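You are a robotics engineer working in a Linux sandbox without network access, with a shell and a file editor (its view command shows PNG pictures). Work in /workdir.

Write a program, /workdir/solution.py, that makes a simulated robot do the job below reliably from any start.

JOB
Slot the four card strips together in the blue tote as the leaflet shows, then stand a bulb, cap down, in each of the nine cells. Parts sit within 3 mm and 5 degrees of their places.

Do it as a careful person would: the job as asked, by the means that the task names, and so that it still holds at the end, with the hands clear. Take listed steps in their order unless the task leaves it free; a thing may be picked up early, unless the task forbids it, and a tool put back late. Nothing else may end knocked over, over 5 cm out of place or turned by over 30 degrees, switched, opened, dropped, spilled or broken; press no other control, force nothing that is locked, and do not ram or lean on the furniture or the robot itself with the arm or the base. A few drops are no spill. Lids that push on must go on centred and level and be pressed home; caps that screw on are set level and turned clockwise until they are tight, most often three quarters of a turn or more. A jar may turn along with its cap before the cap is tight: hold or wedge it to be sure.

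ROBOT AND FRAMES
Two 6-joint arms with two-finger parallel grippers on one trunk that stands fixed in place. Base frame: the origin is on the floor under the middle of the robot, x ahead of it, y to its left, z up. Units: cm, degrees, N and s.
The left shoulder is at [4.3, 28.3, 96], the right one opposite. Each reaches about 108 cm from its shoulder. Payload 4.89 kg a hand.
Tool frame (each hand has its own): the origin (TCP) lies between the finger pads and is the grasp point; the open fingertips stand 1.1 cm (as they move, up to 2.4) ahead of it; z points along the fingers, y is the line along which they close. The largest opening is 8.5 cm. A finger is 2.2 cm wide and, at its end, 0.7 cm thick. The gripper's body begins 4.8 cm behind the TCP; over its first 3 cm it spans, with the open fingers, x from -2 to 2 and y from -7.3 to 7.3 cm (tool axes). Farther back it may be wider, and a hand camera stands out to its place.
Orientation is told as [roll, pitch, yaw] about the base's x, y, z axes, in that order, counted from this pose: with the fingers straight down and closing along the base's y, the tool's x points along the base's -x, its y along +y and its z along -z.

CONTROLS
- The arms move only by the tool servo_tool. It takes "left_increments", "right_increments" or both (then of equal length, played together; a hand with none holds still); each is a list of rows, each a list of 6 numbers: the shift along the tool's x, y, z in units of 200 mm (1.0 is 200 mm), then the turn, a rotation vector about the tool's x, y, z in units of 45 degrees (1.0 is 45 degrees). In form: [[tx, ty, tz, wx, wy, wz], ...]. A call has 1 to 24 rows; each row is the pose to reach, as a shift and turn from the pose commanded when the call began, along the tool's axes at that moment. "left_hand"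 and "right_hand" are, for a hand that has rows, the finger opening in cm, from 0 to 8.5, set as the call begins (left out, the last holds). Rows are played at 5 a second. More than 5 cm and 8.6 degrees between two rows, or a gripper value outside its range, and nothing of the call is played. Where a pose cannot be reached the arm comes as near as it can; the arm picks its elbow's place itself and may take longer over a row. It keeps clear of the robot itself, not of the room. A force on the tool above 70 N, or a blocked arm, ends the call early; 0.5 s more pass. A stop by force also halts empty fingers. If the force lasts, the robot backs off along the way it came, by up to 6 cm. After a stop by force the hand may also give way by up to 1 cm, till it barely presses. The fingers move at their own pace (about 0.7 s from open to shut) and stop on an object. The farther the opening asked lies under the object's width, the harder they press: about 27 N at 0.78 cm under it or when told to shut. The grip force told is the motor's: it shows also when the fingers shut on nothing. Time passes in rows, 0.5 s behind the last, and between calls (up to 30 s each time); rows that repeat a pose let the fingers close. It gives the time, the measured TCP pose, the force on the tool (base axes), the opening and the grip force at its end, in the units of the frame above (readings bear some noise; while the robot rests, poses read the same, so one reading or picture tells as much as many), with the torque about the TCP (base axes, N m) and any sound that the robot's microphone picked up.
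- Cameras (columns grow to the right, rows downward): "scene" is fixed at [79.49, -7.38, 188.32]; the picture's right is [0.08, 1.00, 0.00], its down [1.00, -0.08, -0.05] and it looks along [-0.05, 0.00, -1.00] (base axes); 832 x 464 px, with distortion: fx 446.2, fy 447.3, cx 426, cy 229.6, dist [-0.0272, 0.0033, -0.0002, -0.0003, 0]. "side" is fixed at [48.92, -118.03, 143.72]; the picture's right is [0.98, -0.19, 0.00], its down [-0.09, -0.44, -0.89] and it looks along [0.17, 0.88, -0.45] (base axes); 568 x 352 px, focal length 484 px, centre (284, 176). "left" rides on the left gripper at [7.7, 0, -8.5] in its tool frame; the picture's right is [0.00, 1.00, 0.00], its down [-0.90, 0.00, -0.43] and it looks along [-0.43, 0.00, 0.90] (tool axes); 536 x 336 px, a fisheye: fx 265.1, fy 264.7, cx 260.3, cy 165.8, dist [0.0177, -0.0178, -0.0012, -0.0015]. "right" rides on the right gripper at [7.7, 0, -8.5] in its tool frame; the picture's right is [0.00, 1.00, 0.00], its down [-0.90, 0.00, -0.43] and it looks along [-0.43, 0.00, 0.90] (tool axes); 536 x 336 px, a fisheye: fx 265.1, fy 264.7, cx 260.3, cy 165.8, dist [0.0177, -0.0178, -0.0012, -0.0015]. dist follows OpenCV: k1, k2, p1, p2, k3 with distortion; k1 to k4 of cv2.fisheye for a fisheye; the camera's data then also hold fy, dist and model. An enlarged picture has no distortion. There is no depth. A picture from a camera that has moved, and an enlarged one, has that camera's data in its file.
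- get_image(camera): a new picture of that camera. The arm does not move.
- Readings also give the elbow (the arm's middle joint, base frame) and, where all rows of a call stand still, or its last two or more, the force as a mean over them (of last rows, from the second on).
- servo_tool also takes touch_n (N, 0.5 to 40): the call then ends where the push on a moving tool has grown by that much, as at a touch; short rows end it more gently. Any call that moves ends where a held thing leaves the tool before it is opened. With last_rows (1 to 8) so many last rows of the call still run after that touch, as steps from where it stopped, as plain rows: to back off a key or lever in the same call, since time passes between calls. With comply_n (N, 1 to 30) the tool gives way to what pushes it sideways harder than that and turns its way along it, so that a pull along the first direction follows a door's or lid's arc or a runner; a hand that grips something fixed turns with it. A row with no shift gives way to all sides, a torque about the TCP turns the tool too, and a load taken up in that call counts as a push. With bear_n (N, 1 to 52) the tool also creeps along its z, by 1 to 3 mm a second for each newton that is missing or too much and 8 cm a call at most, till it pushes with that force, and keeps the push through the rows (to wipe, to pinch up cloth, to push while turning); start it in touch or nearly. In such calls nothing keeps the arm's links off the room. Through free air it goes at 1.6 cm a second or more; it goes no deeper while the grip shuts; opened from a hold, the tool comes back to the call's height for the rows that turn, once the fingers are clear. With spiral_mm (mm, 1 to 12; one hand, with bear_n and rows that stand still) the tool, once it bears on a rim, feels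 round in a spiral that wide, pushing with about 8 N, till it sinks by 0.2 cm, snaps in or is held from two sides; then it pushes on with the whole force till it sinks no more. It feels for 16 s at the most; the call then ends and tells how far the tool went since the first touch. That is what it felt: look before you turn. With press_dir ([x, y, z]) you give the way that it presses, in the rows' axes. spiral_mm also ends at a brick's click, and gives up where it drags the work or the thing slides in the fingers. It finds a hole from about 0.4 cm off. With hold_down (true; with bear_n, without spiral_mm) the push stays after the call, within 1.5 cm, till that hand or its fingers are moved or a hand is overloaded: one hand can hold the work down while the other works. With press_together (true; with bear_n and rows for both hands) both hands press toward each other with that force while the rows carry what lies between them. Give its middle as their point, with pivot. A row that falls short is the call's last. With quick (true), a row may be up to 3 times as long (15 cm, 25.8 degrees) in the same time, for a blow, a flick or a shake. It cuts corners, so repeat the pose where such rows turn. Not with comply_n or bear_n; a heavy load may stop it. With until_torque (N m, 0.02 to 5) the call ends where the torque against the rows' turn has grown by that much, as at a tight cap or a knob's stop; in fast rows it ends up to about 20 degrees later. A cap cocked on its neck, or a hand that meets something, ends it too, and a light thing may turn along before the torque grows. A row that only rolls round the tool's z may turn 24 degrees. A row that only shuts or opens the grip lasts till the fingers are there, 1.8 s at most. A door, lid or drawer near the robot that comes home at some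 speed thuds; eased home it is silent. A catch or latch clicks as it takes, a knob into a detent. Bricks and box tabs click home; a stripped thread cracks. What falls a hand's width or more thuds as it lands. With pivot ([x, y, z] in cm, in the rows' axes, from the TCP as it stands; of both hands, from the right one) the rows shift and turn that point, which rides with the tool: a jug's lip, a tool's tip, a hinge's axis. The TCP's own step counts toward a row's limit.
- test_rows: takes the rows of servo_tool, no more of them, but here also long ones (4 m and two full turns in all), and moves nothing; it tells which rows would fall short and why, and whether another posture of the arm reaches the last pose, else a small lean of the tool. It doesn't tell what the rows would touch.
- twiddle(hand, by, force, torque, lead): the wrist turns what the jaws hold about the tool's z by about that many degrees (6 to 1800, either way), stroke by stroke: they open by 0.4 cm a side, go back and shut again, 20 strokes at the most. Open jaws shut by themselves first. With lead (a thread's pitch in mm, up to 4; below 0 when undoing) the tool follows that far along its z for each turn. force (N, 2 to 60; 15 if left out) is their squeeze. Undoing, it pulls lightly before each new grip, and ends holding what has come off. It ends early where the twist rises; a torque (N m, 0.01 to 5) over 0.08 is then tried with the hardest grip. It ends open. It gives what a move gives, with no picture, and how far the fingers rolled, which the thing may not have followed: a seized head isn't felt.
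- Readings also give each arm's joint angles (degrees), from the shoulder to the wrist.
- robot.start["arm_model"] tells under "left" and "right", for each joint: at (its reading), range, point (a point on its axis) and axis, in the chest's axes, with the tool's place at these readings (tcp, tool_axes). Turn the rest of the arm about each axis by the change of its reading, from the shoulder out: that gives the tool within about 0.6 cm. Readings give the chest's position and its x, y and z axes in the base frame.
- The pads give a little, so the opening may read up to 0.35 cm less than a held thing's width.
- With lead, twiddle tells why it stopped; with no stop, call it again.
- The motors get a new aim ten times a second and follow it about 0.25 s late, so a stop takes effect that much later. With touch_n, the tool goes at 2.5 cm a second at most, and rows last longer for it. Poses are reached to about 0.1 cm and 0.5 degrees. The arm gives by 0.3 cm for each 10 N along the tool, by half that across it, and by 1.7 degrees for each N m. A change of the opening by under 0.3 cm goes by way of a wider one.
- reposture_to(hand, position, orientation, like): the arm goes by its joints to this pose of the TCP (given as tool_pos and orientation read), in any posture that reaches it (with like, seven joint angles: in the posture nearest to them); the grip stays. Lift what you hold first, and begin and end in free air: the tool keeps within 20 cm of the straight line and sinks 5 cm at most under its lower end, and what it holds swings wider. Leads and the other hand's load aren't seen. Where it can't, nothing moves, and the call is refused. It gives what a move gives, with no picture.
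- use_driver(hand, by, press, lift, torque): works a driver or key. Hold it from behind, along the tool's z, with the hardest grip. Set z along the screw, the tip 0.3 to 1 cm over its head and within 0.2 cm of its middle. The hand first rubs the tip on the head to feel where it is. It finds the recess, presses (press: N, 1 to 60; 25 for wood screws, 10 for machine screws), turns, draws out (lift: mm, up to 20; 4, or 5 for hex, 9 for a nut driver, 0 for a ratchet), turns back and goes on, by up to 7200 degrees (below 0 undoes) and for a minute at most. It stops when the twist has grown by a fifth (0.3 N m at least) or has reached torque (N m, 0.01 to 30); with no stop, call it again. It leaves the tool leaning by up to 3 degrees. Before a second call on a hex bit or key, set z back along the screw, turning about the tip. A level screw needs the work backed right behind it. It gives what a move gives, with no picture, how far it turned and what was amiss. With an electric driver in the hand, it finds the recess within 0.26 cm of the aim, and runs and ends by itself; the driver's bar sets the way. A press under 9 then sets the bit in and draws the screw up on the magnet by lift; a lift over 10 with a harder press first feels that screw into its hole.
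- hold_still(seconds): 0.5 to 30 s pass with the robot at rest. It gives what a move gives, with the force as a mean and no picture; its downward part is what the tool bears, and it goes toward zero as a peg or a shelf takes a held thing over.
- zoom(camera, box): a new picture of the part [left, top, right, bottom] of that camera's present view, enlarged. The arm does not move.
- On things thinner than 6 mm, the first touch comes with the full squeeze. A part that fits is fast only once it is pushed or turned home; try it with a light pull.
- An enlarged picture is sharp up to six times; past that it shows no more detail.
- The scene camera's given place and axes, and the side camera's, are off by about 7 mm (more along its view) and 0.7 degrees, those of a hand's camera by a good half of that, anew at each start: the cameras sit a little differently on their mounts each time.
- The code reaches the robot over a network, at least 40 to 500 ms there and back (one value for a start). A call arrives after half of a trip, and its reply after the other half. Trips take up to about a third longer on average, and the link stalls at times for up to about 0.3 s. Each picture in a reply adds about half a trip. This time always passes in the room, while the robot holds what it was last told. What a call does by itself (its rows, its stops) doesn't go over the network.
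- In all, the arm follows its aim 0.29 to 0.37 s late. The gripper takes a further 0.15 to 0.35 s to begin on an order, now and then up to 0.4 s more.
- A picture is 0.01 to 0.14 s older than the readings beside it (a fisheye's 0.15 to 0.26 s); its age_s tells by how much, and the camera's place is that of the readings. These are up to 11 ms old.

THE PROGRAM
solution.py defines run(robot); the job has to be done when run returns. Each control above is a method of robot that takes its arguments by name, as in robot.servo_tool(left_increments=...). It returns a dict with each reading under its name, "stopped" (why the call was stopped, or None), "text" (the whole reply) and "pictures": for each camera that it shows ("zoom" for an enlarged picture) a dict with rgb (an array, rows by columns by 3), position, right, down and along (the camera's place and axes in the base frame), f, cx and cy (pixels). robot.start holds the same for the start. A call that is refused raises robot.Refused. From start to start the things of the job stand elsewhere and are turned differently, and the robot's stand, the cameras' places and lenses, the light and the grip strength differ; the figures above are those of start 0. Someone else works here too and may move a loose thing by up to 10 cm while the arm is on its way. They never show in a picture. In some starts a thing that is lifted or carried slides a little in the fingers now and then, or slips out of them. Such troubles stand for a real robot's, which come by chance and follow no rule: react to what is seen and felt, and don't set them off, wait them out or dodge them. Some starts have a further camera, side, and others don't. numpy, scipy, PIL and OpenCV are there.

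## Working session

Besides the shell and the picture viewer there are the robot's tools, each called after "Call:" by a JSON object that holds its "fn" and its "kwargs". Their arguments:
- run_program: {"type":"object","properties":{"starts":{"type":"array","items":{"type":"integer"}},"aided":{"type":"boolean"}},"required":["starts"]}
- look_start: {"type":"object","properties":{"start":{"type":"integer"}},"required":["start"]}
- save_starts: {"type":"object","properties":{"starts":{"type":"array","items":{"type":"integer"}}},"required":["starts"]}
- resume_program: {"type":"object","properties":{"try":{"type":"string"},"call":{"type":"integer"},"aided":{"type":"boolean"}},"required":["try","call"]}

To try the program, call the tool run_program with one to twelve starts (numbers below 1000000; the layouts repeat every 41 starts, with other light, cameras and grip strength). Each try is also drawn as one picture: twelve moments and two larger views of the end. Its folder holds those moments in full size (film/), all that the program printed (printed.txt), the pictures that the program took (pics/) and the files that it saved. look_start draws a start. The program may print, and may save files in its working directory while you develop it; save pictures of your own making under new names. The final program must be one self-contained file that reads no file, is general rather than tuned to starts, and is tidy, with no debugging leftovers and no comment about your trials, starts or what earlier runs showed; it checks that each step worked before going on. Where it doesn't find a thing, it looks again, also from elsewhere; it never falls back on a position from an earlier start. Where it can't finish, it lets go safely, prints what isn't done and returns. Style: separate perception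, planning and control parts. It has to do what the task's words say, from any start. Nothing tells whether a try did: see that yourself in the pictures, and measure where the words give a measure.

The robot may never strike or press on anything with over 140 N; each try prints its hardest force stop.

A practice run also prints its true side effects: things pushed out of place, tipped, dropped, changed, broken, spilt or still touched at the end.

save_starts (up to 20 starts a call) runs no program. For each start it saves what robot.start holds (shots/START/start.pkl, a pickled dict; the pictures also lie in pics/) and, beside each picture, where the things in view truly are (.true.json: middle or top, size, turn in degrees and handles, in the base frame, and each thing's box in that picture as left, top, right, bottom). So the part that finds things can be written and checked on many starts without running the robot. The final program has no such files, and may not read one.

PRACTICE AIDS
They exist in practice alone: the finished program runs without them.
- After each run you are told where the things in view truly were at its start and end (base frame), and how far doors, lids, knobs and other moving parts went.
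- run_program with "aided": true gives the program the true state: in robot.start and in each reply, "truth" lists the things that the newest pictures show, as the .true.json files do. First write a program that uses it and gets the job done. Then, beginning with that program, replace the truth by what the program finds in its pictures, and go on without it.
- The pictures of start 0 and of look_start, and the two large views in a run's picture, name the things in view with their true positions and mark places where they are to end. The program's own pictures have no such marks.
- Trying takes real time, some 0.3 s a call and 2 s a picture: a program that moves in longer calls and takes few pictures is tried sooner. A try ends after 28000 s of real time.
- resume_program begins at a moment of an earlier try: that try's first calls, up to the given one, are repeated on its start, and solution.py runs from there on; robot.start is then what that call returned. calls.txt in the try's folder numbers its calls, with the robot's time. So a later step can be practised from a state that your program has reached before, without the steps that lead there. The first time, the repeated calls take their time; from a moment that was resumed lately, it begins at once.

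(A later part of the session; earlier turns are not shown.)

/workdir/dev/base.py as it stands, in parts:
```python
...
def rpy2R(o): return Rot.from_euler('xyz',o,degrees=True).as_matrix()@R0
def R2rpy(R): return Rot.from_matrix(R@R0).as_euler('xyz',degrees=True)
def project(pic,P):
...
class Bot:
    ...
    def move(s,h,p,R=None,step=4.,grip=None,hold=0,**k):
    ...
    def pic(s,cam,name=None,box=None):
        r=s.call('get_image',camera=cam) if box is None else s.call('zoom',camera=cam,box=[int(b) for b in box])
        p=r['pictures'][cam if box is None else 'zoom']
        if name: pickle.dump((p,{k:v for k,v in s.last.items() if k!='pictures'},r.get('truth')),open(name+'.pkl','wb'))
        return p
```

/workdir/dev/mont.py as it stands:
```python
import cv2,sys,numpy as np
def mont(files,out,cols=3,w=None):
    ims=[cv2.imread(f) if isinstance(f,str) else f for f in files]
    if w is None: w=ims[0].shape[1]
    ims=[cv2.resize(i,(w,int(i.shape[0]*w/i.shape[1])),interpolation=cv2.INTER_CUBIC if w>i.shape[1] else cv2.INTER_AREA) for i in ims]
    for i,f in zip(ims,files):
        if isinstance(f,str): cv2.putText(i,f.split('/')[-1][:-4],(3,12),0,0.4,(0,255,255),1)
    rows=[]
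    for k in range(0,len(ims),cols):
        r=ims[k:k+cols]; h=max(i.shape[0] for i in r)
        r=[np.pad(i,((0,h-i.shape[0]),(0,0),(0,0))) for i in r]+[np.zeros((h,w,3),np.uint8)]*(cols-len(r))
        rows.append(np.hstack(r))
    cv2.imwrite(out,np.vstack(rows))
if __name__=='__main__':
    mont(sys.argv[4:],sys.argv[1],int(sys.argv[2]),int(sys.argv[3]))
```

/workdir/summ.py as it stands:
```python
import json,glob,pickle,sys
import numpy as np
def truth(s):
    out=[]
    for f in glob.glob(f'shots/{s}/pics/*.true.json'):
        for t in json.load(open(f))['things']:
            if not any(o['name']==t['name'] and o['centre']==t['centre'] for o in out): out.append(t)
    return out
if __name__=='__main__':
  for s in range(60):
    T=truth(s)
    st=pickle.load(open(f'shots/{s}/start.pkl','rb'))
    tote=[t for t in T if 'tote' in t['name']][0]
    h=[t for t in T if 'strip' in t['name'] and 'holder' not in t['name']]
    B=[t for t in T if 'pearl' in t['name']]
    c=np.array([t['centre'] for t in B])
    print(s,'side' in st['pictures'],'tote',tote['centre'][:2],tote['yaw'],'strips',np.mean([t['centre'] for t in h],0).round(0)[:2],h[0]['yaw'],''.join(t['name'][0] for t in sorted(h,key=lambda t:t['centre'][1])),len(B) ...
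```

View /workdir/view/a.png

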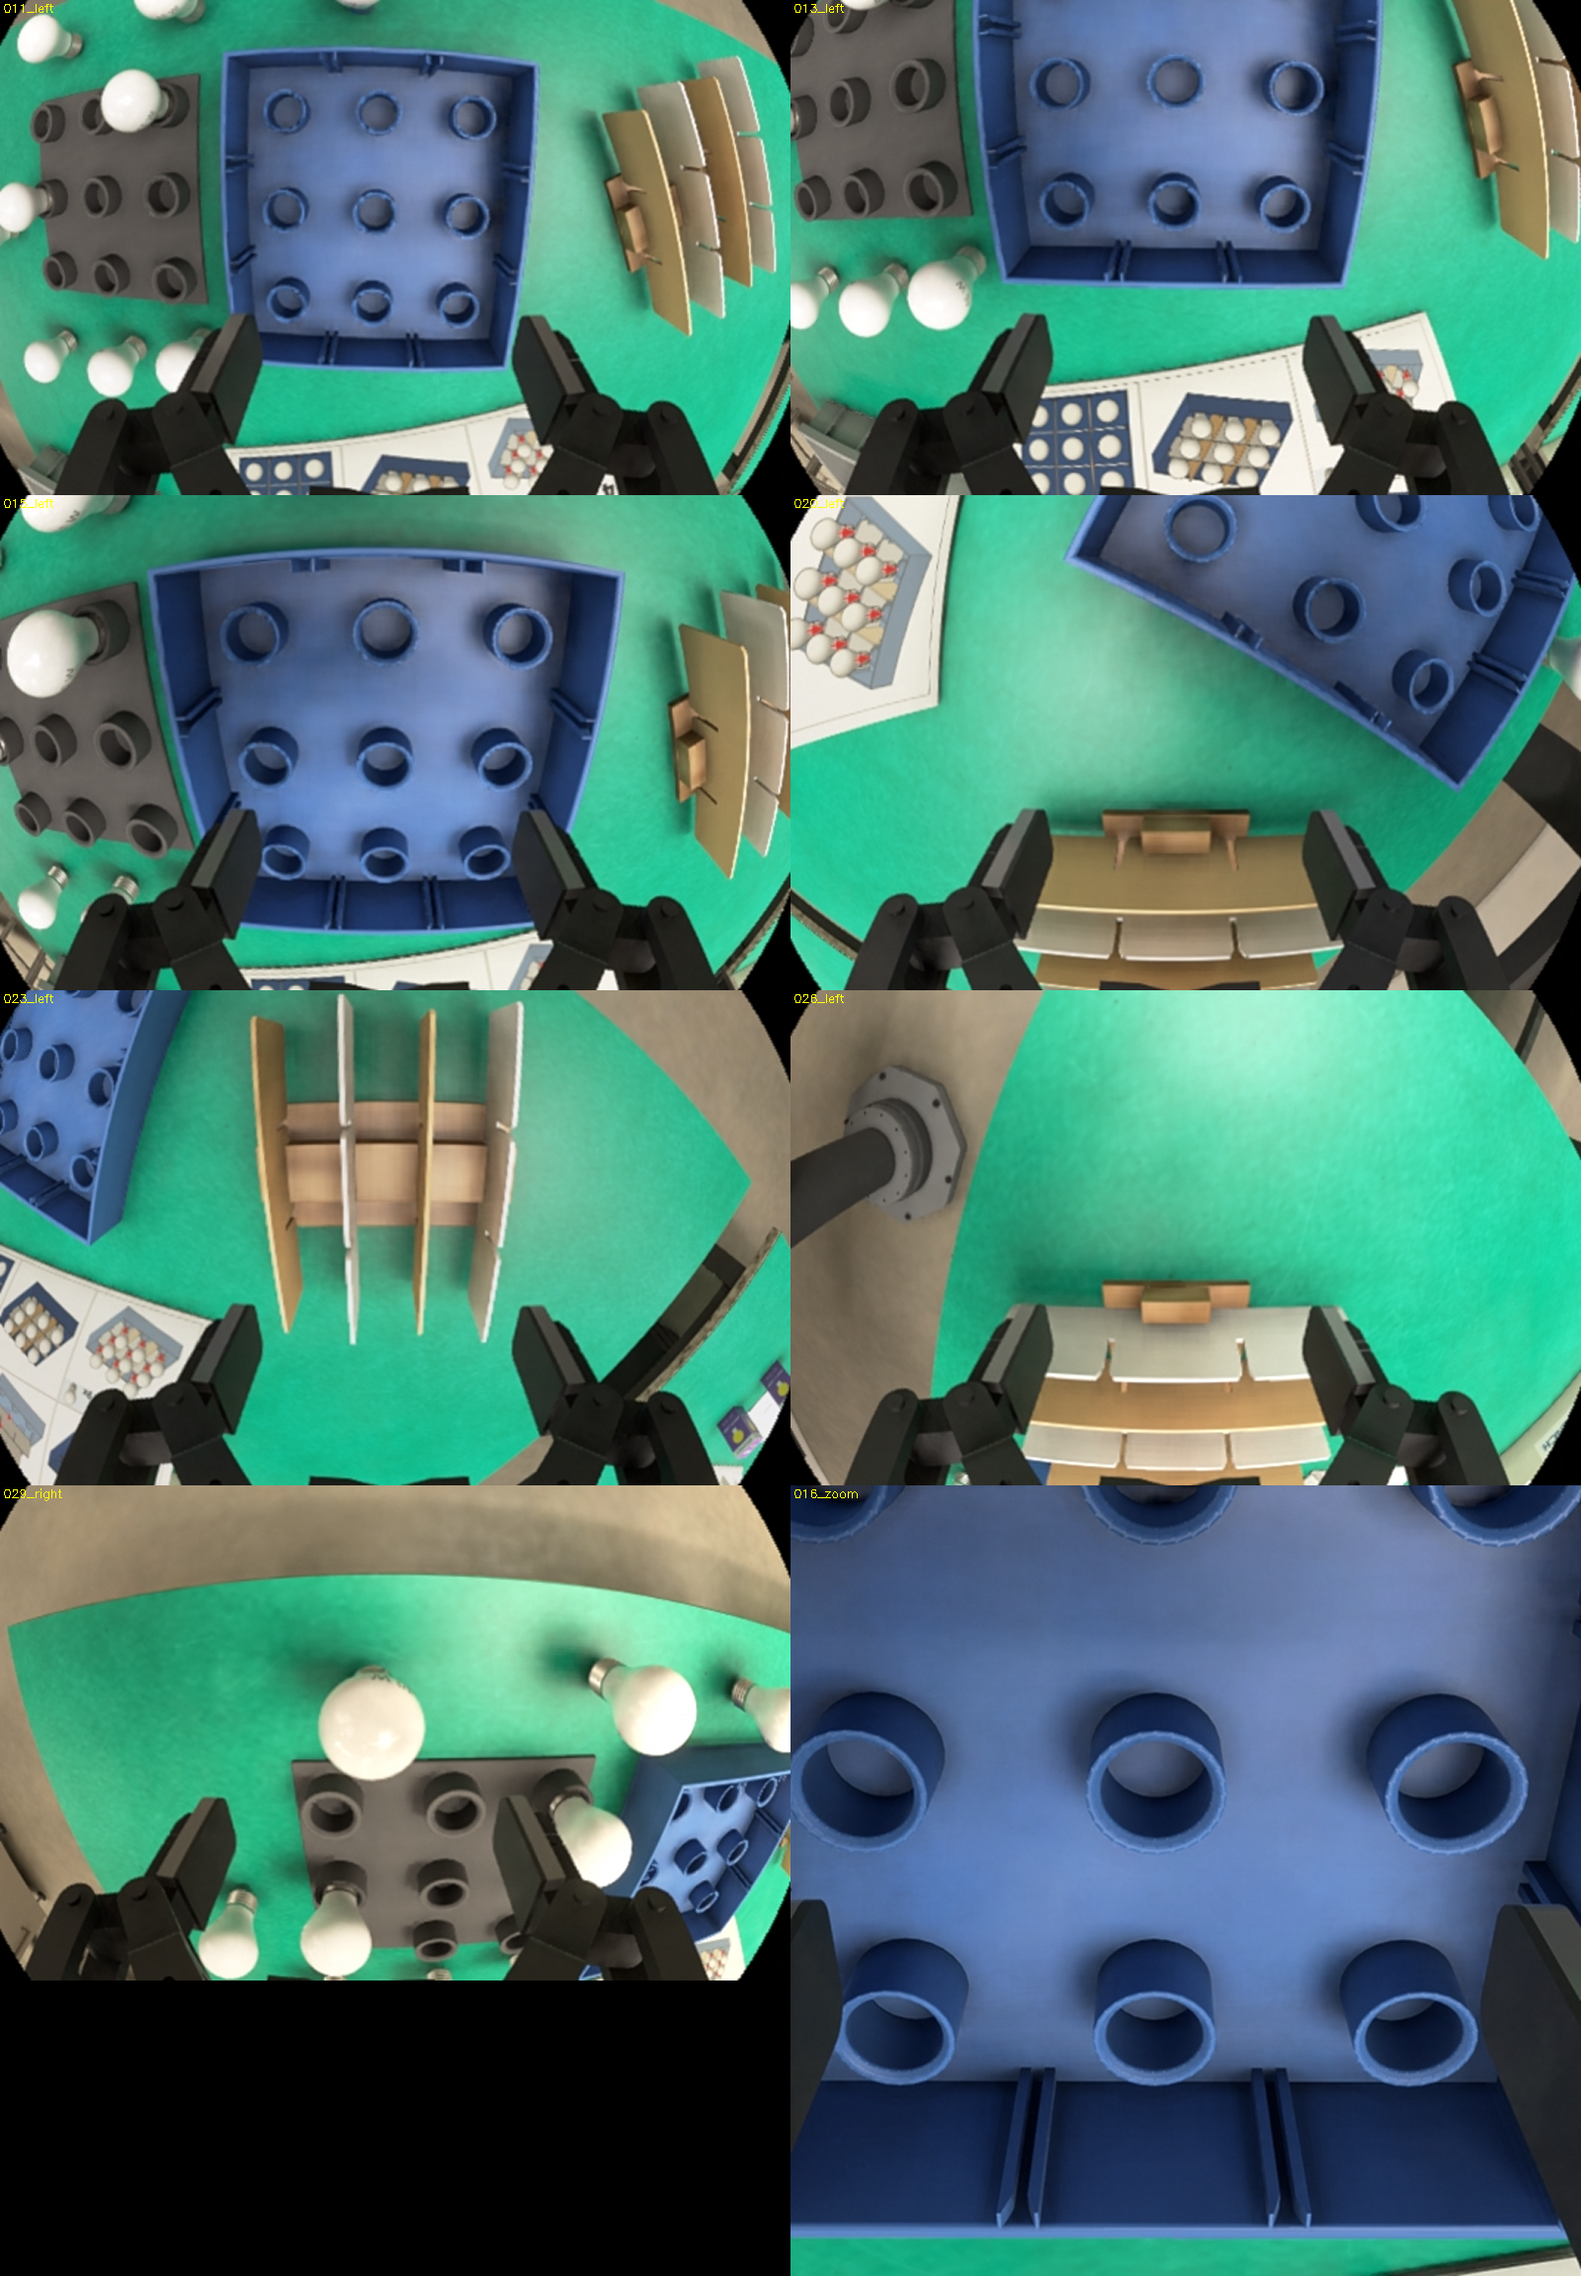

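```bash
cd /workdir; cat > dev/kin.py <<'E'
import numpy as np
SIDE={'left':1.,'right':-1.}
def ik(hand,p,R):
    """p (...,3), R (...,3,3) -> q (...,7) deg, slack cm"""
    s=SIDE[hand]; p=np.asarray(p,float); z=R[...,2]
    w=p-24.2*z-np.array([6,42*s,96.])
    rho=np.hypot(w[...,0],w[...,1])
    a=np.arctan2(w[...,1],w[...,0])+s*np.arcsin(np.clip(13.4/rho,-1,1))
    o=np.zeros_like(a)
    er=np.stack([np.cos(a),np.sin(a),o],-1); n=np.stack([-np.sin(a),np.cos(a),o],-1)
    u=np.cross(z,n); u/=np.linalg.norm(u,axis=-1,keepdims=True)
    w1=w-10*u
    r=(w1*er).sum(-1); h=w1[...,2]; L=np.hypot(r,h)
    q4=np.arccos(np.clip((L*L-42.5**2-39.2**2)/(2*42.5*39.2),-1,1))
    q2=np.arctan2(r,h)-np.arctan2(39.2*np.sin(q4),42.5+39.2*np.cos(q4))
    phi=np.arctan2(-u[...,2],(u*er).sum(-1))
    q6=np.pi/2+s*np.arcsin((z*n).sum(-1))
    x=R[...,0]
    q7=s*np.arctan2(-(np.cross(z,u)*x).sum(-1)*-1,-(u*x).sum(-1))
    return np.degrees(np.stack([-s*a,q2,o,q4,q2+q4-phi,q6,q7],-1)),81.7-L
E
python3 - <<'E'
import sys; sys.path.insert(0,'dev')
from base import *; from kin import *
import re
np.set_printoptions(precision=1,suppress=True)
txt=open('runs/004_start0/printed.txt').read()
for h in ['left','right']:
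    P=re.findall(h+r'_tool_pos: (\[.*\])',txt);O=re.findall(h+r'_orientation: (\[.*\])',txt);Q=re.findall(h+r'_joint angles: (\[.*\])',txt)
    for p,o,q in list(zip(P,O,Q))[-12 if h=='left' else -2:]:
        print(h,p,o,q,*ik(h,eval(p),rpy2R(eval(o))))
from summ import truth
for s in range(41):
    B=np.array([t['centre'] for t in truth(s) if 'pearl' in t['name']])
    d=np.minimum(np.hypot(B[:,0]-6,B[:,1]+42),np.hypot(B[:,0]-6,B[:,1]-42))
    print(s,np.sort(d)[-3:],end='; ')
E
```

```text
left [77.85, 5.04, 99.96] [0.3, -44.7, 9.8] [24.6, 36.0, 0.0, 83.8, 159.0, 113.7, 26.0] [ 24.6  36.    0.   83.9 159.  113.7  26. ] 20.875624291341417
left [79.72, 1.87, 96.76] [0.7, 11.2, 1.7] [18.5, 69.4, 0.0, 3.6, 62.3, 86.9, 19.8] [18.4 70.4  0.   1.6 61.2 86.8 19.8] 0.007711844672741108
left [86.26, 1.29, 91.85] [-0.2, 0.4, 0.3] [18.2, 73.6, 0.0, 4.4, 77.7, 89.7, 18.5] [18.2 73.3  0.   5.1 78.1 89.7 18.5] 0.08093589634248133
left [75.1, 1.22, 88.19] [0.3, -0.3, -0.2] [21.1, 48.3, 0.0, 59.3, 107.8, 90.4, 20.9] [ 21.1  48.3   0.   59.4 107.9  90.4  20.9] 10.725540193500763
left [77.89, 15.09, 94.82] [0.1, 0.2, 60.2] [10.4, 40.4, 0.0, 63.3, 103.5, 89.8, 70.6] [ 10.4  40.4   0.   63.3 103.6  89.8  70.6] 12.132130003328001
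left [83.02, 17.89, 87.11] [0.1, 0.2, 117.7] [7.7, 49.5, 0.0, 58.8, 108.3, 89.8, 125.4] [  7.8  49.5   0.   58.7 108.3  89.8 125.5] 10.481404497731006
left [74.98, 33.0, 94.9] [0.0, -0.1, 27.9] [-3.6, 30.3, 0.0, 79.9, 110.4, 90.1, 24.3] [ -3.7  30.3   0.   80.  110.4  90.   24.2] 19.064321774040806
left [74.97, 32.97, 95.06] [0.4, 0.1, -29.6] [-3.5, 30.2, 0.0, 79.9, 110.3, 90.4, -33.1] [ -3.5  30.3   0.   79.8 110.2  90.4 -33.1] 19.004332954328618
left [67.59, 46.91, 87.85] [-0.2, -0.5, -62.1] [-17.3, 25.3, 0.0, 99.5, 124.7, 89.5, -79.4] [-17.3  25.2   0.   99.6 124.7  89.5 -79.4] 28.88760528662624
left [67.6, 46.93, 87.85] [-0.2, -0.4, -61.9] [-17.2, 25.3, 0.0, 99.5, 124.6, 89.6, -79.2] [-17.3  25.3   0.   99.5 124.7  89.6 -79.2] 28.85971277206422
left [67.61, 46.92, 87.84] [-0.2, -0.4, -61.9] [-17.2, 25.3, 0.0, 99.5, 124.6, 89.6, -79.2] [-17.3  25.3   0.   99.5 124.7  89.6 -79.2] 28.85383983362474
right [61.71, -30.97, 88.01] [0.1, 0.2, 0.0] [-2.5, 19.4, 0.0, 108.0, 127.3, 89.9, -2.5] [ -2.5  19.4   0.  108.  127.2  89.9  -2.5] 33.608220779633264
right [61.7, -30.96, 88.0] [0.0, 0.0, 0.0] [-2.5, 19.3, 0.0, 108.2, 127.5, 90.0, -2.4] [ -2.4  19.4   0.  108.2 127.6  90.   -2.4] 33.70359003541896
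0 [89.  89.6 90. ]; 1 [88.3 97.  98.8]; 2 [ 85.9  95.2 105.8]; 3 [89.1 93.9 98. ]; 4 [83.8 91.2 93.6]; 5 [76.5 81.3 87.7]; 6 [82.1 91.3 93.4]; 7 [88.8 89.9 97.4]; 8 [80.1 85.4 87.4]; 9 [72.2 75.9 77.8]; 10 [ 87.1  95.4 107.5]; 11 [82.2 86.3 97.8]; 12 [78.3 80.3 95.5]; 13 [79.9 88.  89.9]; 14 [80.7 80.8 84.7]; 15 [83.9 85.1 87.8]; 16 [76.7 77.2 95.4]; 17 [79.1 90.8 94.8]; 18 [79.7 83.1 84.9]; 19 [82.3 85.3 86.2]; 20 [85.1 89.9 95.7]; 21 [ 91.6 102.5 103.4]; 22 [87.9 94.9 95.9]; 23 [76.4 81.3 87.4]; 24 [ 87.9  94.2 101.3]; 25 [79.1 79.3 82.5]; 26 [ 86.9 100.1 105.1]; 27 [95.  96.2 97.3]; 28 [86.2 87.3 88.4]; 29 [ 90.7  94.2 103.4]; 30 [82.5 88.3 90.5]; 31 [82.5 93.1 99.7]; 32 [83.7 86.  86.4]; 33 [ 81.2  89.7 107.8]; 34 [90.6 93.3 95.8]; 35 [89.8 90.7 99.1]; 36 [75.9 84.4 86.5]; 37 [74.6 78.9 80.9]; 38 [92.2 92.3 92.4]; 39 [82.  91.9 92. ]; 40 [71.6 85.2 89.7]; 
```

```bash
cd /workdir; cat dev/base.py dev/kin.py > solution.py; cat >> solution.py <<'E'
CAM=np.array([7.7,0,-8.5]); AL=np.array([-.431,0,.9023])
def view(target,dist,yaw,pitch,roll=0):
    R=Rot.from_euler('z',yaw,degrees=True).as_matrix()@rpy2R([roll,pitch,0])
    return np.array(target)-R@(CAM+dist*AL),R
def run(robot):
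    b=Bot(robot)
    def go(h,p,R,name,zoom=None,grip=None):
        q,sl=ik(h,p,R)
        if sl<0.3 or p[2]<86 and zoom is None: print('skip',name,p,sl); return
        r=b.move(h,p,R,hold=2,grip=grip)
        print(name,np.round(p,2),r[h+'_tool_pos'],R2rpy(R).round(1),r[h+'_orientation'],r['stopped'])
        b.pic(h,name)
        for i,z in enumerate(zoom or []): b.pic(h,name+f'_z{i}',z)
    T=[78.7,1.2,77]
    Z=[[60,10,270,190],[250,10,460,190],[150,100,370,290]]
    for h,o in [('left','right'),('right','left')]:
        s=SIDE[h]
        b.move(o,[50,-45*s,105],rpy2R([0,0,0]))
        for k,(d,yaw,pitch) in enumerate([(27,0,10),(27,-60,15),(27,-120,10),(27,-165,0),(25,-90,0),(25,0,-15),(27,60,10),(27,100,-10),(35,30,0),(22,0,0)]):
            p,R=view(T,d,yaw*s,pitch)
            if k in(5,): b.move(h,p+[0,0,5],rpy2R([0,0,-40*s]))
            go(h,p,R,f'tote_{h}_{k}',Z if k in (0,4,9) else None)
        b.move(h,[60,30*s,105],rpy2R([0,0,0]))
    b.pic('scene','scene')
    # bulb from the side
    b.move('left',[50,45,105],rpy2R([0,0,0]))
    p,R=view([61.5,-30.8,78.4],17,0,-45); b.move('right',p+[-6,0,20],R); b.move('right',p+[-6,0,5],R)
    go('right',p+[-6,0,3],R,'bulb0',[[190,60,330,220]])
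    p,R=view([61.5,-30.8,78.4],22,20,-20); go('right',p+[0,0,1],R,'bulb1',[[190,80,330,230]])
    b.move('right',[55,-25,100],rpy2R([0,0,0]))
    p,R=view([77.5,-25.5,76],27,0,10); go('right',p,R,'carrier0',Z)
    p,R=view([77.5,-25.5,76],30,50,-10); go('right',p,R,'carrier1',Z)
    # gripper seen by the other hand
    b.move('right',[55,-25,105],rpy2R([0,0,0]))
    b.move('left',[60,12,100],rpy2R([0,0,0]))
    p,R=view([60,12,108],38,90,-64); b.move('right',p+[0,-3,0],rpy2R([0,-30,45]));go('right',p,R,'grip0',[[130,0,400,290]])
    for k,g in enumerate([8.5,5,0]):
        b.move('left',[60,12,100],rpy2R([0,0,-90]),grip=g,hold=5); b.pic('right',f'grip{k+1}',[160,60,360,290])
    b.move('right',[50,-35,105],rpy2R([0,-30,45]))
    p,R=view([105,10,85],45,15,-25); b.move('left',p+[0,0,3],rpy2R([0,0,0]),grip=8.5); go('left',p,R,'leaf0')
    p,R=view([105,10,85],45,-50,-25); go('left',p,R,'leaf1')
    b.pic('side','side')
E
```

```text
(no output)
```

Call:
{"fn": "run_program", "kwargs": {"starts": [0]}}

```text
start 0: the program ran to its end; ended at 118 s after 96 calls; force stops 0; side effects: none; picture: runs/005_start0/film.png
truly, at the start (base frame, cm): divider tote middle [78.7, 1.2, 76.8], turned 180.0 degrees; white partition strip middle [71.4, 39.6, 78.1], turned 28.0 degrees; brown partition strip middle [73.8, 35.2, 78.1], turned 28.0 degrees; white partition strip middle [76.2, 30.8, 78.1], turned 28.0 degrees; brown partition strip middle [78.5, 26.4, 78.1], turned 28.0 degrees; pearl bulb middle [91.9, -15.3, 78.4], turned -171.0 degrees; pearl bulb middle [93.8, -24.3, 78.4], turned -66.0 degrees; pearl bulb middle [77.4, -33.5, 79.0], turned 4.0 degrees; pearl bulb middle [61.0, -0.6, 78.4], turned 65.0 degrees; pearl bulb middle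 [61.5, -30.8, 78.4], turned -115.0 degrees; pearl bulb middle [94.8, -35.6, 78.4], turned 14.0 degrees; pearl bulb middle [69.5, -17.5, 79.0], turned 132.0 degrees; pearl bulb middle [60.6, -15.8, 78.4], turned 110.0 degrees; pearl bulb middle [80.7, -42.5, 78.4], turned -2.0 degrees; strip holder middle [75.0, 33.0, 75.3], turned -62.0 degrees; bulb carrier middle [77.5, -25.5, 75.4], turned -90.0 degrees
truly, at the end (base frame, cm): divider tote middle [78.7, 1.2, 76.8], turned 180.0 degrees; white partition strip middle [71.4, 39.6, 78.1], turned 28.0 degrees; brown partition strip middle [73.8, 35.2, 78.1], turned 28.0 degrees; white partition strip middle [76.2, 30.8, 78.1], turned 28.0 degrees; brown partition strip middle [78.5, 26.4, 78.1], turned 28.0 degrees; pearl bulb middle [91.9, -15.3, 78.4], turned -171.0 degrees; pearl bulb middle [93.8, -24.3, 78.4], turned -66.0 degrees; pearl bulb middle [77.4, -33.5, 79.0], turned 4.0 degrees; pearl bulb middle [61.0, -0.6, 78.4], turned 65.0 degrees; pearl bulb middle [61.5, -30.8, 78.4], turned -115.0 degrees; pearl bulb middle [94.8, -35.6, 78.4], turned 14.0 degrees; pearl bulb middle [69.5, -17.5, 79.0], turned 132.0 degrees; pearl bulb middle [60.6, -15.8, 78.4], turned 110.0 degrees; pearl bulb middle [80.7, -42.5, 78.4], turned -2.0 degrees; strip holder middle [75.0, 33.0, 75.3], turned -62.0 degrees; leaflet middle [111.5, 6.8, 87.3], turned -76.0 degrees
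tote_left_0 [77.58  1.2  93.3 ] [77.49, 1.07, 93.2] [ 0. 10.  0.] [-0.2, 10.2, 0.0] None
skip tote_left_1 [78.8512818   0.93797224 93.34058263] 0.16448396595632175
tote_left_2 [79.26  2.17 93.3 ] [79.34, 2.25, 93.42] [   0.   10. -120.] [-0.1, 10.2, -119.9] None
tote_left_3 [82.5   2.22 92.86] [82.4, 2.28, 92.81] [   0.    0. -165.] [0.2, 0.1, -165.2] None
tote_left_4 [78.7   4.28 91.06] [78.81, 4.29, 91.13] [  0.   0. -90.] [0.1, 0.0, -90.2] None
tote_left_5 [72.09  1.2  89.78] [72.13, 1.17, 89.75] [  0. -15.   0.] [-0.1, -15.1, 0.0] None
tote_left_6 [78.14  0.23 93.3 ] [78.08, 0.27, 93.26] [ 0. 10. 60.] [0.1, 9.9, 60.0] None
skip tote_left_7 [79.85156749 -5.33086378 91.93746618] -0.6455458815455017
tote_left_8 [ 72.3   -2.49 100.08] [72.43, -2.5, 99.98] [ 0.  0. 30.] [0.0, 0.1, 30.0] None
tote_left_9 [76.92  1.2  88.35] [76.9, 1.06, 88.56] [0. 0. 0.] [0.0, 0.1, -0.1] None
tote_right_0 [77.58  1.2  93.3 ] [77.65, 1.4, 93.43] [ 0. 10.  0.] [0.0, 9.9, -0.1] None
skip tote_right_1 [78.8512818   1.46202776 93.34058263] -1.0928191524062782
tote_right_2 [79.26  0.23 93.3 ] [79.28, 0.07, 93.19] [  0.  10. 120.] [0.3, 10.0, 120.1] None
tote_right_3 [82.5   0.18 92.86] [82.5, 0.13, 92.88] [  0.   0. 165.] [-0.4, 0.1, 165.1] None
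tote_right_4 [78.7  -1.88 91.06] [78.7, -1.71, 91.03] [ 0.  0. 90.] [0.1, 0.0, 90.2] None
tote_right_5 [72.09  1.2  89.78] [72.14, 1.18, 89.81] [  0. -15.   0.] [0.2, -14.7, 0.1] None
tote_right_6 [78.14  2.17 93.3 ] [78.03, 2.09, 93.28] [ -0.  10. -60.] [0.0, 9.9, -60.1] None
skip tote_right_7 [79.85156749  7.73086378 91.93746618] -2.0119869773356385
tote_right_8 [ 72.3    4.89 100.08] [72.27, 4.92, 99.89] [  0.   0. -30.] [-0.2, 0.1, -30.1] None
tote_right_9 [76.92  1.2  88.35] [76.96, 1.34, 88.56] [0. 0. 0.] [0.1, -0.1, 0.0] None
bulb0 [ 50.93 -30.8   86.5 ] [50.96, -30.78, 86.39] [  0. -45.   0.] [0.0, -44.9, 0.1] None
bulb1 [ 56.28 -32.7   89.46] [56.08, -32.79, 89.6] [ -0. -20.  20.] [-0.2, -20.2, 19.6] None
carrier0 [ 76.38 -25.5   92.3 ] [76.24, -25.6, 92.41] [ 0. 10.  0.] [0.3, 9.8, 0.0] None
carrier1 [ 72.12 -31.92  93.38] [72.22, -31.85, 93.26] [ -0. -10.  50.] [0.0, -10.0, 49.9] None
grip0 [ 60.   -14.98 111.5 ] [60.08, -14.98, 111.45] [  0. -64.  90.] [0.0, -64.3, 89.9] None
leaf0 [ 81.66   3.75 109.15] [81.63, 3.73, 109.13] [ -0. -25.  15.] [-0.1, -24.9, 15.1] None
leaf1 [ 89.47  28.51 109.15] [89.53, 28.55, 109.18] [ -0. -25. -50.] [0.0, -25.1, -50.0] None
```

```bash
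cd /workdir; ls runs/005_start0 | tr '\n' ' '; python3 - <<'E'
import sys,pickle; sys.path.insert(0,'dev')
from mont import *
L=lambda n: pickle.load(open(f'runs/005_start0/{n}.pkl','rb'))[0]['rgb'][...,::-1].copy()
mont([L(n) for n in ['bulb0_z0','grip0_z0','grip1','grip2','grip3','bulb1_z0']],'view/a.png',6,300)
mont([L(n) for n in ['leaf0','leaf1','side']],'view/b.png',3,536)
for n in ['bulb0_z0','grip0_z0','grip1','tote_left_0_z0']: print(L(n).shape)
E
```

```text
bulb0.pkl bulb0_z0.pkl bulb1.pkl bulb1_z0.pkl calls.txt carrier0.pkl carrier0_z0.pkl carrier0_z1.pkl carrier0_z2.pkl carrier1.pkl carrier1_z0.pkl carrier1_z1.pkl carrier1_z2.pkl film film.png grip0.pkl grip0_z0.pkl grip1.pkl grip2.pkl grip3.pkl leaf0.pkl leaf1.pkl pics printed.txt scene.pkl side.pkl solution.py tote_left_0.pkl tote_left_0_z0.pkl tote_left_0_z1.pkl tote_left_0_z2.pkl tote_left_2.pkl tote_left_3.pkl tote_left_4.pkl tote_left_4_z0.pkl tote_left_4_z1.pkl tote_left_4_z2.pkl tote_left_5.pkl tote_left_6.pkl tote_left_8.pkl tote_left_9.pkl tote_left_9_z0.pkl tote_left_9_z1.pkl tote_left_9_z2.pkl tote_right_0.pkl tote_right_0_z0.pkl tote_right_0_z1.pkl tote_right_0_z2.pkl tote_right_2.pkl tote_right_3.pkl tote_right_4.pkl tote_right_4_z0.pkl tote_right_4_z1.pkl tote_right_4_z2.pkl tote_right_5.pkl tote_right_6.pkl tote_right_8.pkl tote_right_9.pkl tote_right_9_z0.pkl tote_right_9_z1.pkl tote_right_9_z2.pkl (536, 536, 3)
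(536, 536, 3)
(536, 536, 3)
(536, 536, 3)
```

View /workdir/view/a.png

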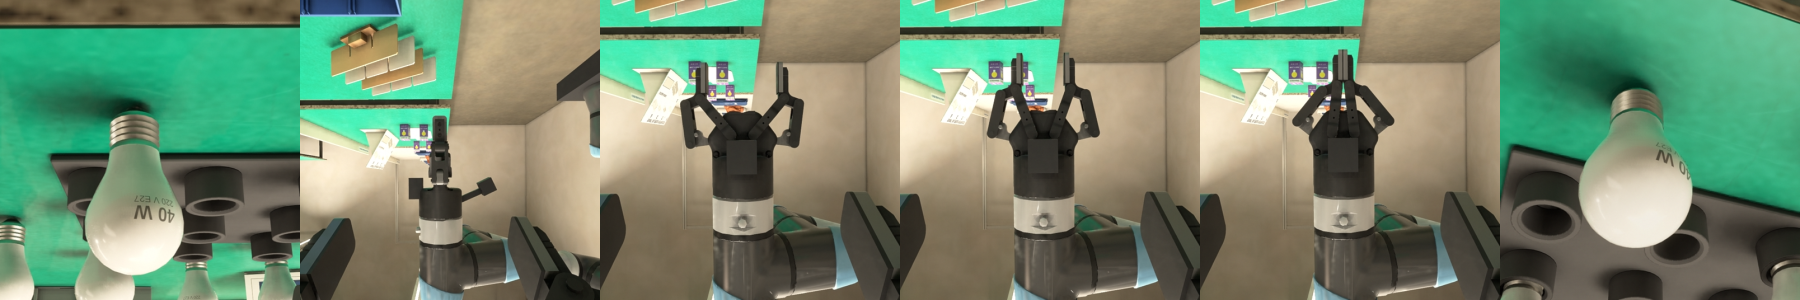

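View /workdir/view/b.png

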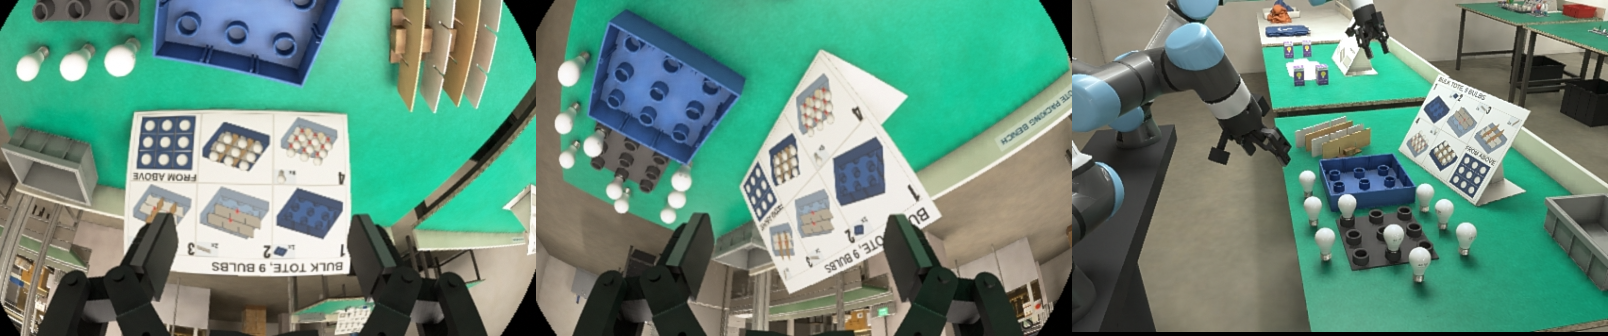

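```bash
cd /workdir; cat > dev/rect.py <<'E'
import sys,pickle; sys.path.insert(0,'/workdir/dev')
from base import *
from mont import mont
def rect(pic,o,ex,ey,xr,yr,ppc=30,grid=1,gain=1.):
    xs=np.arange(xr[0],xr[1],1/ppc); ys=np.arange(yr[0],yr[1],1/ppc)
    X,Y=np.meshgrid(xs,ys)
    P=np.array(o)+X[...,None]*np.array(ex)+Y[...,None]*np.array(ey)
    uv=project(pic,P.reshape(-1,3)).reshape(*X.shape,2).astype(np.float32)
    im=cv2.remap(pic['rgb'][...,::-1].copy(),uv[...,0],uv[...,1],cv2.INTER_CUBIC)
    im=(255*(im/255.)**(1/gain)).astype(np.uint8)
    if grid:
        ov=im.copy()
        for x in np.arange(np.ceil(xr[0]/grid)*grid,xr[1],grid):
            c=int((x-xr[0])*ppc); cv2.line(ov,(c,0),(c,im.shape[0]),(0,0,255) if x==0 else (255,255,0),1); cv2.putText(im,f'{x:g}',(c+1,10),0,.33,(0,255,255))
        for y in np.arange(np.ceil(yr[0]/grid)*grid,yr[1],grid):
            c=int((y-yr[0])*ppc); cv2.line(ov,(0,c),(im.shape[1],c),(0,0,255) if y==0 else (255,255,0),1); cv2.putText(im,f'{y:g}',(0,c-1),0,.33,(0,255,255))
        im=cv2.addWeighted(im,.7,ov,.3,0)
    return im
E
python3 - <<'E'
import sys; sys.path.insert(0,'dev')
from rect import *
L=lambda n: pickle.load(open(f'runs/005_start0/{n}.pkl','rb'))
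ims=[]
for n in ['grip0_z0','grip1','grip2','grip3']:
    p,r,_=L(n); o=r['left_tool_pos']; R=rpy2R(r['left_orientation'])
    ims.append(rect(p,o,R[:,0] if n=='grip0_z0' else R[:,1],R[:,2],(-9,13) if n=='grip0_z0' else (-9,9),(-24,4),22,2,1.6))
cv2.imwrite('view/a.png',np.hstack(ims))
E
```

```text
(no output)
```

View /workdir/view/a.png

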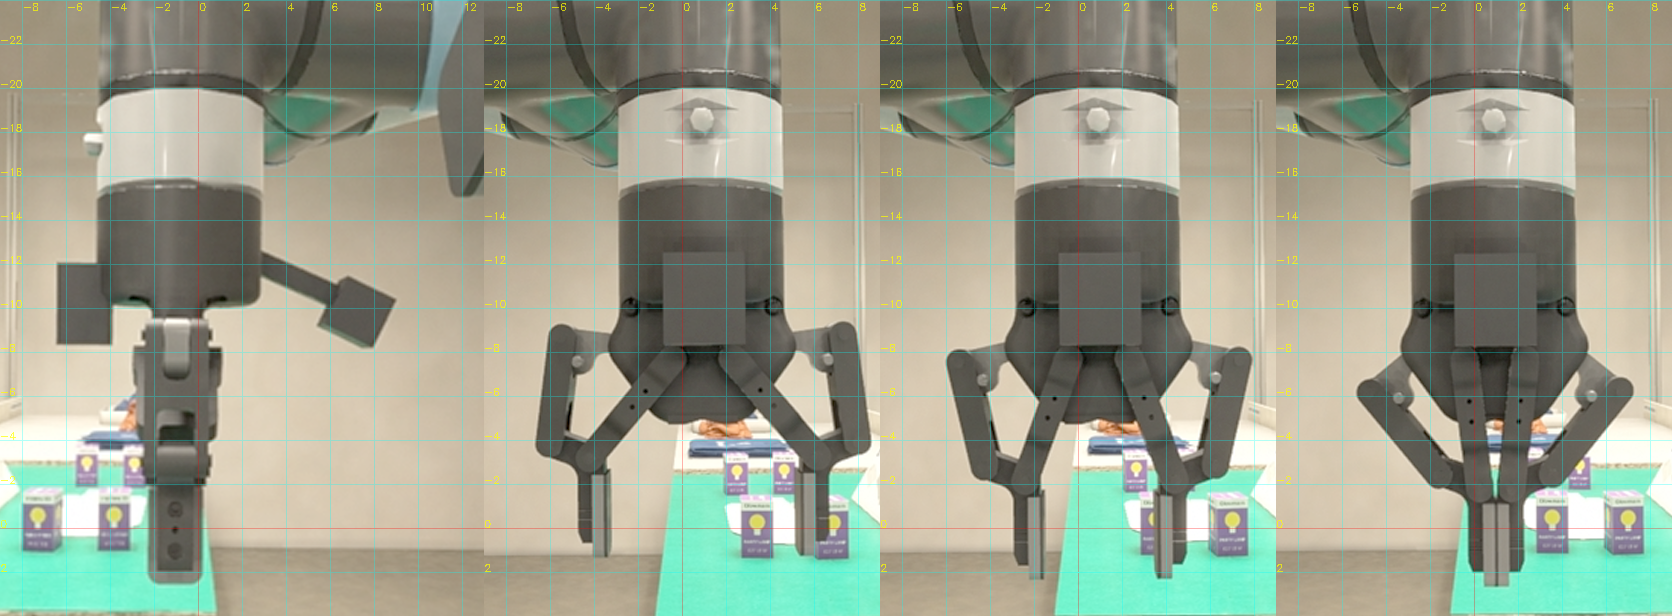

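```bash
cd /workdir; cat > dev/fit0.py <<'E'
import sys; sys.path.insert(0,'/workdir/dev')
from rect import *
import glob
from scipy.optimize import least_squares
from scipy.ndimage import map_coordinates, gaussian_filter
np.set_printoptions(precision=3,suppress=True,linewidth=160)
def corrected(pic,c):
    A=np.c_[pic['right'],pic['down'],pic['along']]
    u,_,vt=np.linalg.svd(A); A=u@vt
    B=A@Rot.from_rotvec(c[3:6],degrees=True).as_matrix()
    q=dict(pic); q['position']=pic['position']+A@c[:3]; q['right'],q['down'],q['along']=B.T
    return q
def model(g):
    a,b,zt,w,px,py,zs,ri,ro=g
    P=[];T=[];S=[]
    t=np.linspace(-.93,.93,40)
    for s in(1,-1):
        for k,off in enumerate([0,w]):
            tt=t if k==0 else t[abs(abs(t)-.325)>.09]
            P+=[np.c_[tt*0+s*(a-off),tt*b,tt*0+zt],np.c_[tt*a,tt*0+s*(b-off),tt*0+zt]]
            sg=s*(1 if k==0 else -1)
            T+=[np.tile([sg,0,0],(len(tt),1)),np.tile([0,sg,0],(len(tt),1))]; S+=[k]*2*len(tt)
    an=np.linspace(0,2*np.pi,24,endpoint=False); e=np.c_[np.cos(an),np.sin(an),an*0]
    for i in(-1,0,1):
        for j in(-1,0,1):
            P+=[np.array([i*px,j*py,zs])+ri*e,np.array([i*px,j*py,zs])+ro*e]; T+=[-e,e]; S+=[2]*24+[3]*24
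    return np.vstack(P),np.vstack(T),np.array(S)
def world(P,t):
    c,s=np.cos(np.radians(t[2])),np.sin(np.radians(t[2]))
    return P@np.array([[c,s,0],[-s,c,0],[0,0,1]])+[t[0],t[1],0]
def measure(pic,img,P,Nn,rng):
    uv=project(pic,P); tn=np.cross(Nn,[0,0,1]); d=project(pic,P+.01*tn)-uv; n=np.c_[d[:,1],-d[:,0]]; n/=np.linalg.norm(n,axis=1,keepdims=True)
    n*=np.sign(((project(pic,P+.01*Nn)-uv)*n).sum(1))[:,None]
    s=np.arange(-rng,rng+.01,.25)
    pts=uv[:,None]+s[None,:,None]*n[:,None]
    pr=map_coordinates(img,[pts[...,1],pts[...,0]],order=1,mode='nearest')
    g=-np.gradient(pr,axis=1)*4
    g=gaussian_filter(g,(0,2))
    k=g[:,1:-1].argmax(1)+1; i=np.arange(len(k))
    y0,y1,y2=g[i,k-1],g[i,k],g[i,k+1]
    off=s[k]+.25*np.clip(.5*(y0-y2)/np.minimum(y0-2*y1+y2,-1e-9),-1,1)
    h,w=img.shape
    ok=(y1>4)&(y1>=y0)&(y1>=y2)&(uv[:,0]>5)&(uv[:,0]<w-5)&(uv[:,1]>5)&(uv[:,1]<h-5)
    return uv+off[:,None]*n,n,ok
if __name__=='__main__':
  res={}
  for h in ['left','right']:
    fs=sorted(glob.glob(f'runs/005_start0/tote_{h}_*.pkl'))
    V=[pickle.load(open(f,'rb'))[0] for f in fs]
    I=[gaussian_filter(p['rgb'][...,2].astype(float),.6) for p in V]
    g=np.array([12.4,11.5,79.6,.3,8.1,7.5,76.6,1.45,1.75]); t=np.array([78.7,1.2,0]); c=np.zeros(6)
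    x=np.r_[c,t,g]
    for it,rng in enumerate([8,6,4,3,2,2]):
        M=[]
        P,Nn,S=model(x[9:18]); Pw=world(P,x[6:9]); Nw=world(Nn,[0,0,x[8]])
        for p,im in zip(V,I):
            q=corrected(p,x[:6]); m,n,ok=measure(q,im,Pw,Nw,rng*p['f']/265)
            ok&=S!=0
            M.append((m,n,ok))
        def f(x,split=False):
            P,_,_=model(x[9:18]); Pw=world(P,x[6:9]); r=[]
            for p,(m,n,ok) in zip(V,M):
                r.append((((project(corrected(p,x[:6]),Pw[ok])-m[ok])*n[ok]).sum(1))*265/p['f'])
            if split: return r
            return np.r_[np.concatenate(r),(x[9:18]-g)*(100 if it<2 else np.array([100,100,.1,.1,.1,.1,.1,.1,.1]))]
        x=least_squares(f,x,loss='cauchy',f_scale=rng/6).x
    print(h,x)
    for fn,p,r,(m,n,ok) in zip(fs,V,f(x,True),M):
        P,_,_=model(x[9:18])
        def f1(d): return ((project(corrected(p,x[:6]),world(P,x[6:9]+d[:3])[ok]+[0,0,d[3]])-m[ok])*n[ok]).sum(1)*265/p['f']
        s=least_squares(f1,np.zeros(4),loss='cauchy',f_scale=.3)
        print(fn[16:],len(r),np.median(abs(r)).round(3),s.x,np.median(abs(s.fun)).round(3))
E
python3 dev/fit0.py
```

```text
left [-0.19  -0.233 -0.411 -0.14   0.091 -0.786 78.697  1.262  0.353 12.398 11.502 79.528  0.382  7.986  7.384 76.623  1.387  1.745]
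tote_left_0.pkl 483 0.361 [-0.035 -0.038 -0.003 -0.007] 0.225
tote_left_0_z0.pkl 180 0.221 [ 0.018 -0.008 -0.011 -0.025] 0.171
tote_left_0_z1.pkl 197 0.211 [0.013 0.013 0.044 0.038] 0.199
tote_left_0_z2.pkl 434 0.272 [ 0.     0.022 -0.018  0.051] 0.222
tote_left_2.pkl 516 0.299 [-0.02   0.025  0.064 -0.026] 0.198
tote_left_3.pkl 508 0.286 [ 0.001  0.022  0.018 -0.012] 0.254
tote_left_4.pkl 498 0.3 [-0.014 -0.008 -0.025 -0.038] 0.247
tote_left_4_z0.pkl 201 0.483 [ 0.019 -0.055 -0.061 -0.031] 0.25
tote_left_4_z1.pkl 208 0.398 [ 0.029 -0.053  0.042 -0.01 ] 0.236
tote_left_4_z2.pkl 413 0.46 [ 0.036 -0.037  0.012  0.022] 0.321
tote_left_5.pkl 470 0.32 [-0.019 -0.001 -0.014 -0.001] 0.333
tote_left_6.pkl 474 0.275 [ 0.018 -0.015 -0.05   0.015] 0.241
tote_left_8.pkl 481 0.281 [-0.021  0.018  0.047 -0.014] 0.238
tote_left_9.pkl 471 0.343 [-0.03  -0.014  0.03   0.006] 0.273
tote_left_9_z0.pkl 175 0.292 [ 0.003  0.004  0.001 -0.033] 0.217
tote_left_9_z1.pkl 188 0.323 [-0.003  0.004 -0.016 -0.003] 0.346
tote_left_9_z2.pkl 364 0.317 [-0.008  0.015 -0.014  0.029] 0.335
right [ 0.655 -0.168  0.094 -0.329  0.474  0.563 78.749  1.288 -0.199 12.397 11.503 79.41   0.36   8.009  7.408 76.481  1.387  1.745]
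tote_right_0.pkl 486 0.361 [ 0.031 -0.023 -0.012  0.04 ] 0.214
tote_right_0_z0.pkl 208 0.147 [ 0.001  0.002 -0.019 -0.035] 0.15
tote_right_0_z1.pkl 162 0.202 [ 0.019  0.02   0.07  -0.014] 0.168
tote_right_0_z2.pkl 410 0.212 [0.001 0.016 0.022 0.031] 0.199
tote_right_2.pkl 483 0.346 [ 0.023 -0.016 -0.018 -0.046] 0.201
tote_right_3.pkl 493 0.267 [ 0.022 -0.005 -0.019 -0.014] 0.208
tote_right_4.pkl 451 0.24 [ 0.011 -0.008 -0.017  0.015] 0.216
tote_right_4_z0.pkl 237 0.463 [-0.036  0.029 -0.016 -0.017] 0.236
tote_right_4_z1.pkl 185 0.366 [-0.022  0.017  0.068  0.034] 0.234
tote_right_4_z2.pkl 391 0.45 [-0.04   0.009  0.026  0.043] 0.317
tote_right_5.pkl 476 0.297 [ 0.008  0.005  0.032 -0.016] 0.278
tote_right_6.pkl 524 0.269 [-0.028  0.007  0.016 -0.014] 0.197
tote_right_8.pkl 502 0.243 [-0.001 -0.014 -0.008 -0.048] 0.197
tote_right_9.pkl 469 0.342 [-0.031 -0.027  0.005  0.004] 0.221
tote_right_9_z0.pkl 219 0.283 [ 0.009 -0.006  0.064  0.013] 0.296
tote_right_9_z1.pkl 169 0.34 [ 0.021  0.003  0.064 -0.023] 0.311
tote_right_9_z2.pkl 338 0.279 [ 0.     0.005 -0.001  0.023] 0.336
```

```bash
cd /workdir; cat > dev/fit1.py <<'E'
from fit0 import *
for h in ['left','right']:
    fs=sorted(glob.glob(f'runs/005_start0/tote_{h}_*.pkl'))
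    V=[pickle.load(open(f,'rb'))[0] for f in fs]
    I=[gaussian_filter(p['rgb'][...,2].astype(float),.6) for p in V]
    g=np.array([12.4,11.5,79.6,.4,8.,7.4,76.6,1.4,1.75]); t=np.array([78.7,1.2,0]); c=np.zeros(6)
    x=np.r_[c,t,g,0,0,0,0,0,0]
    def cor(p,x):
        q=corrected(p,x[:6]); k=18 if 'dist' in p else 21
        q['cx']+=x[k]; q['cy']+=x[k+1]; q['f']*=1+x[k+2]/100; q['fy']=p.get('fy',p['f'])*(1+x[k+2]/100); return q
    for it,rng in enumerate([8,6,4,3,2,2]):
        M=[]
        P,Nn,S=model(x[9:18]); Pw=world(P,x[6:9]); Nw=world(Nn,[0,0,x[8]])
        for p,im in zip(V,I):
            q=cor(p,x); m,n,ok=measure(q,im,Pw,Nw,rng*p['f']/265)
            ok&=S!=0
            M.append((m,n,ok))
        def f(x,split=False):
            P,_,_=model(x[9:18]); Pw=world(P,x[6:9]); r=[]
            for p,(m,n,ok) in zip(V,M):
                r.append((((project(cor(p,x),Pw[ok])-m[ok])*n[ok]).sum(1))*265/p['f'])
            if split: return r
            return np.r_[np.concatenate(r),(x[9:18]-g)*(100 if it<2 else np.array([100,100,.1,.1,.1,.1,.1,.1,.1])),x[18:]*[.1,.1,.1,1,1,1]]
        x=least_squares(f,x,loss='cauchy',f_scale=rng/6).x
    print(h,x)
    for fn,p,r,(m,n,ok) in zip(fs,V,f(x,True),M):
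        P,_,_=model(x[9:18])
        def f1(d): return ((project(cor(p,x),world(P,x[6:9]+d[:3])[ok]+[0,0,d[3]])-m[ok])*n[ok]).sum(1)*265/p['f']
        s=least_squares(f1,np.zeros(4),loss='cauchy',f_scale=.3)
        if h=='left':print(fn[16:],len(r),np.median(abs(r)).round(3),s.x,np.median(abs(s.fun)).round(3))
E
cd dev; sed -i 's#runs/005#/workdir/runs/005#' fit1.py; python3 fit1.py
```

```text
left [-0.171 -0.193 -0.497  0.016 -0.05  -0.58  78.687  1.255  0.144 12.399 11.501 79.597  0.351  8.021  7.419 76.651  1.385  1.74  -0.569 -0.633 -0.189 -0.373
 -0.126 -0.125]
5_start0/tote_left_0.pkl 485 0.258 [-0.007 -0.019 -0.006  0.002] 0.229
5_start0/tote_left_0_z0.pkl 179 0.176 [-0.001 -0.029 -0.021 -0.023] 0.147
5_start0/tote_left_0_z1.pkl 195 0.164 [-0.003 -0.006  0.003  0.013] 0.172
5_start0/tote_left_0_z2.pkl 424 0.212 [-0.012 -0.006 -0.02   0.011] 0.198
5_start0/tote_left_2.pkl 517 0.274 [-0.01   0.01   0.056 -0.017] 0.202
5_start0/tote_left_3.pkl 502 0.263 [ 0.006  0.013  0.015 -0.003] 0.242
5_start0/tote_left_4.pkl 494 0.246 [ 0.007 -0.013 -0.026 -0.028] 0.227
5_start0/tote_left_4_z0.pkl 201 0.26 [ 0.007 -0.018 -0.037 -0.003] 0.224
5_start0/tote_left_4_z1.pkl 199 0.231 [ 0.019 -0.02  -0.013 -0.037] 0.184
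5_start0/tote_left_4_z2.pkl 410 0.294 [ 0.018 -0.016  0.005 -0.002] 0.266
5_start0/tote_left_5.pkl 468 0.304 [-0.01   0.02   0.002  0.004] 0.271
5_start0/tote_left_6.pkl 468 0.282 [ 0.026  0.01  -0.048  0.02 ] 0.244
5_start0/tote_left_8.pkl 478 0.269 [-0.006  0.039  0.051 -0.018] 0.223
5_start0/tote_left_9.pkl 471 0.247 [-0.01   0.005  0.031  0.019] 0.235
5_start0/tote_left_9_z0.pkl 175 0.245 [-0.01  -0.01  -0.008 -0.027] 0.228
5_start0/tote_left_9_z1.pkl 188 0.316 [-0.009 -0.003 -0.047 -0.014] 0.279
5_start0/tote_left_9_z2.pkl 359 0.339 [-0.004 -0.002 -0.01  -0.016] 0.314
right [ 0.689 -0.119  0.113 -0.143  0.338  0.757 78.742  1.281 -0.41  12.399 11.514 79.471  0.394  7.994  7.395 76.541  1.38   1.732 -0.391 -0.8   -0.088 -0.121
 -0.744 -0.053]
```

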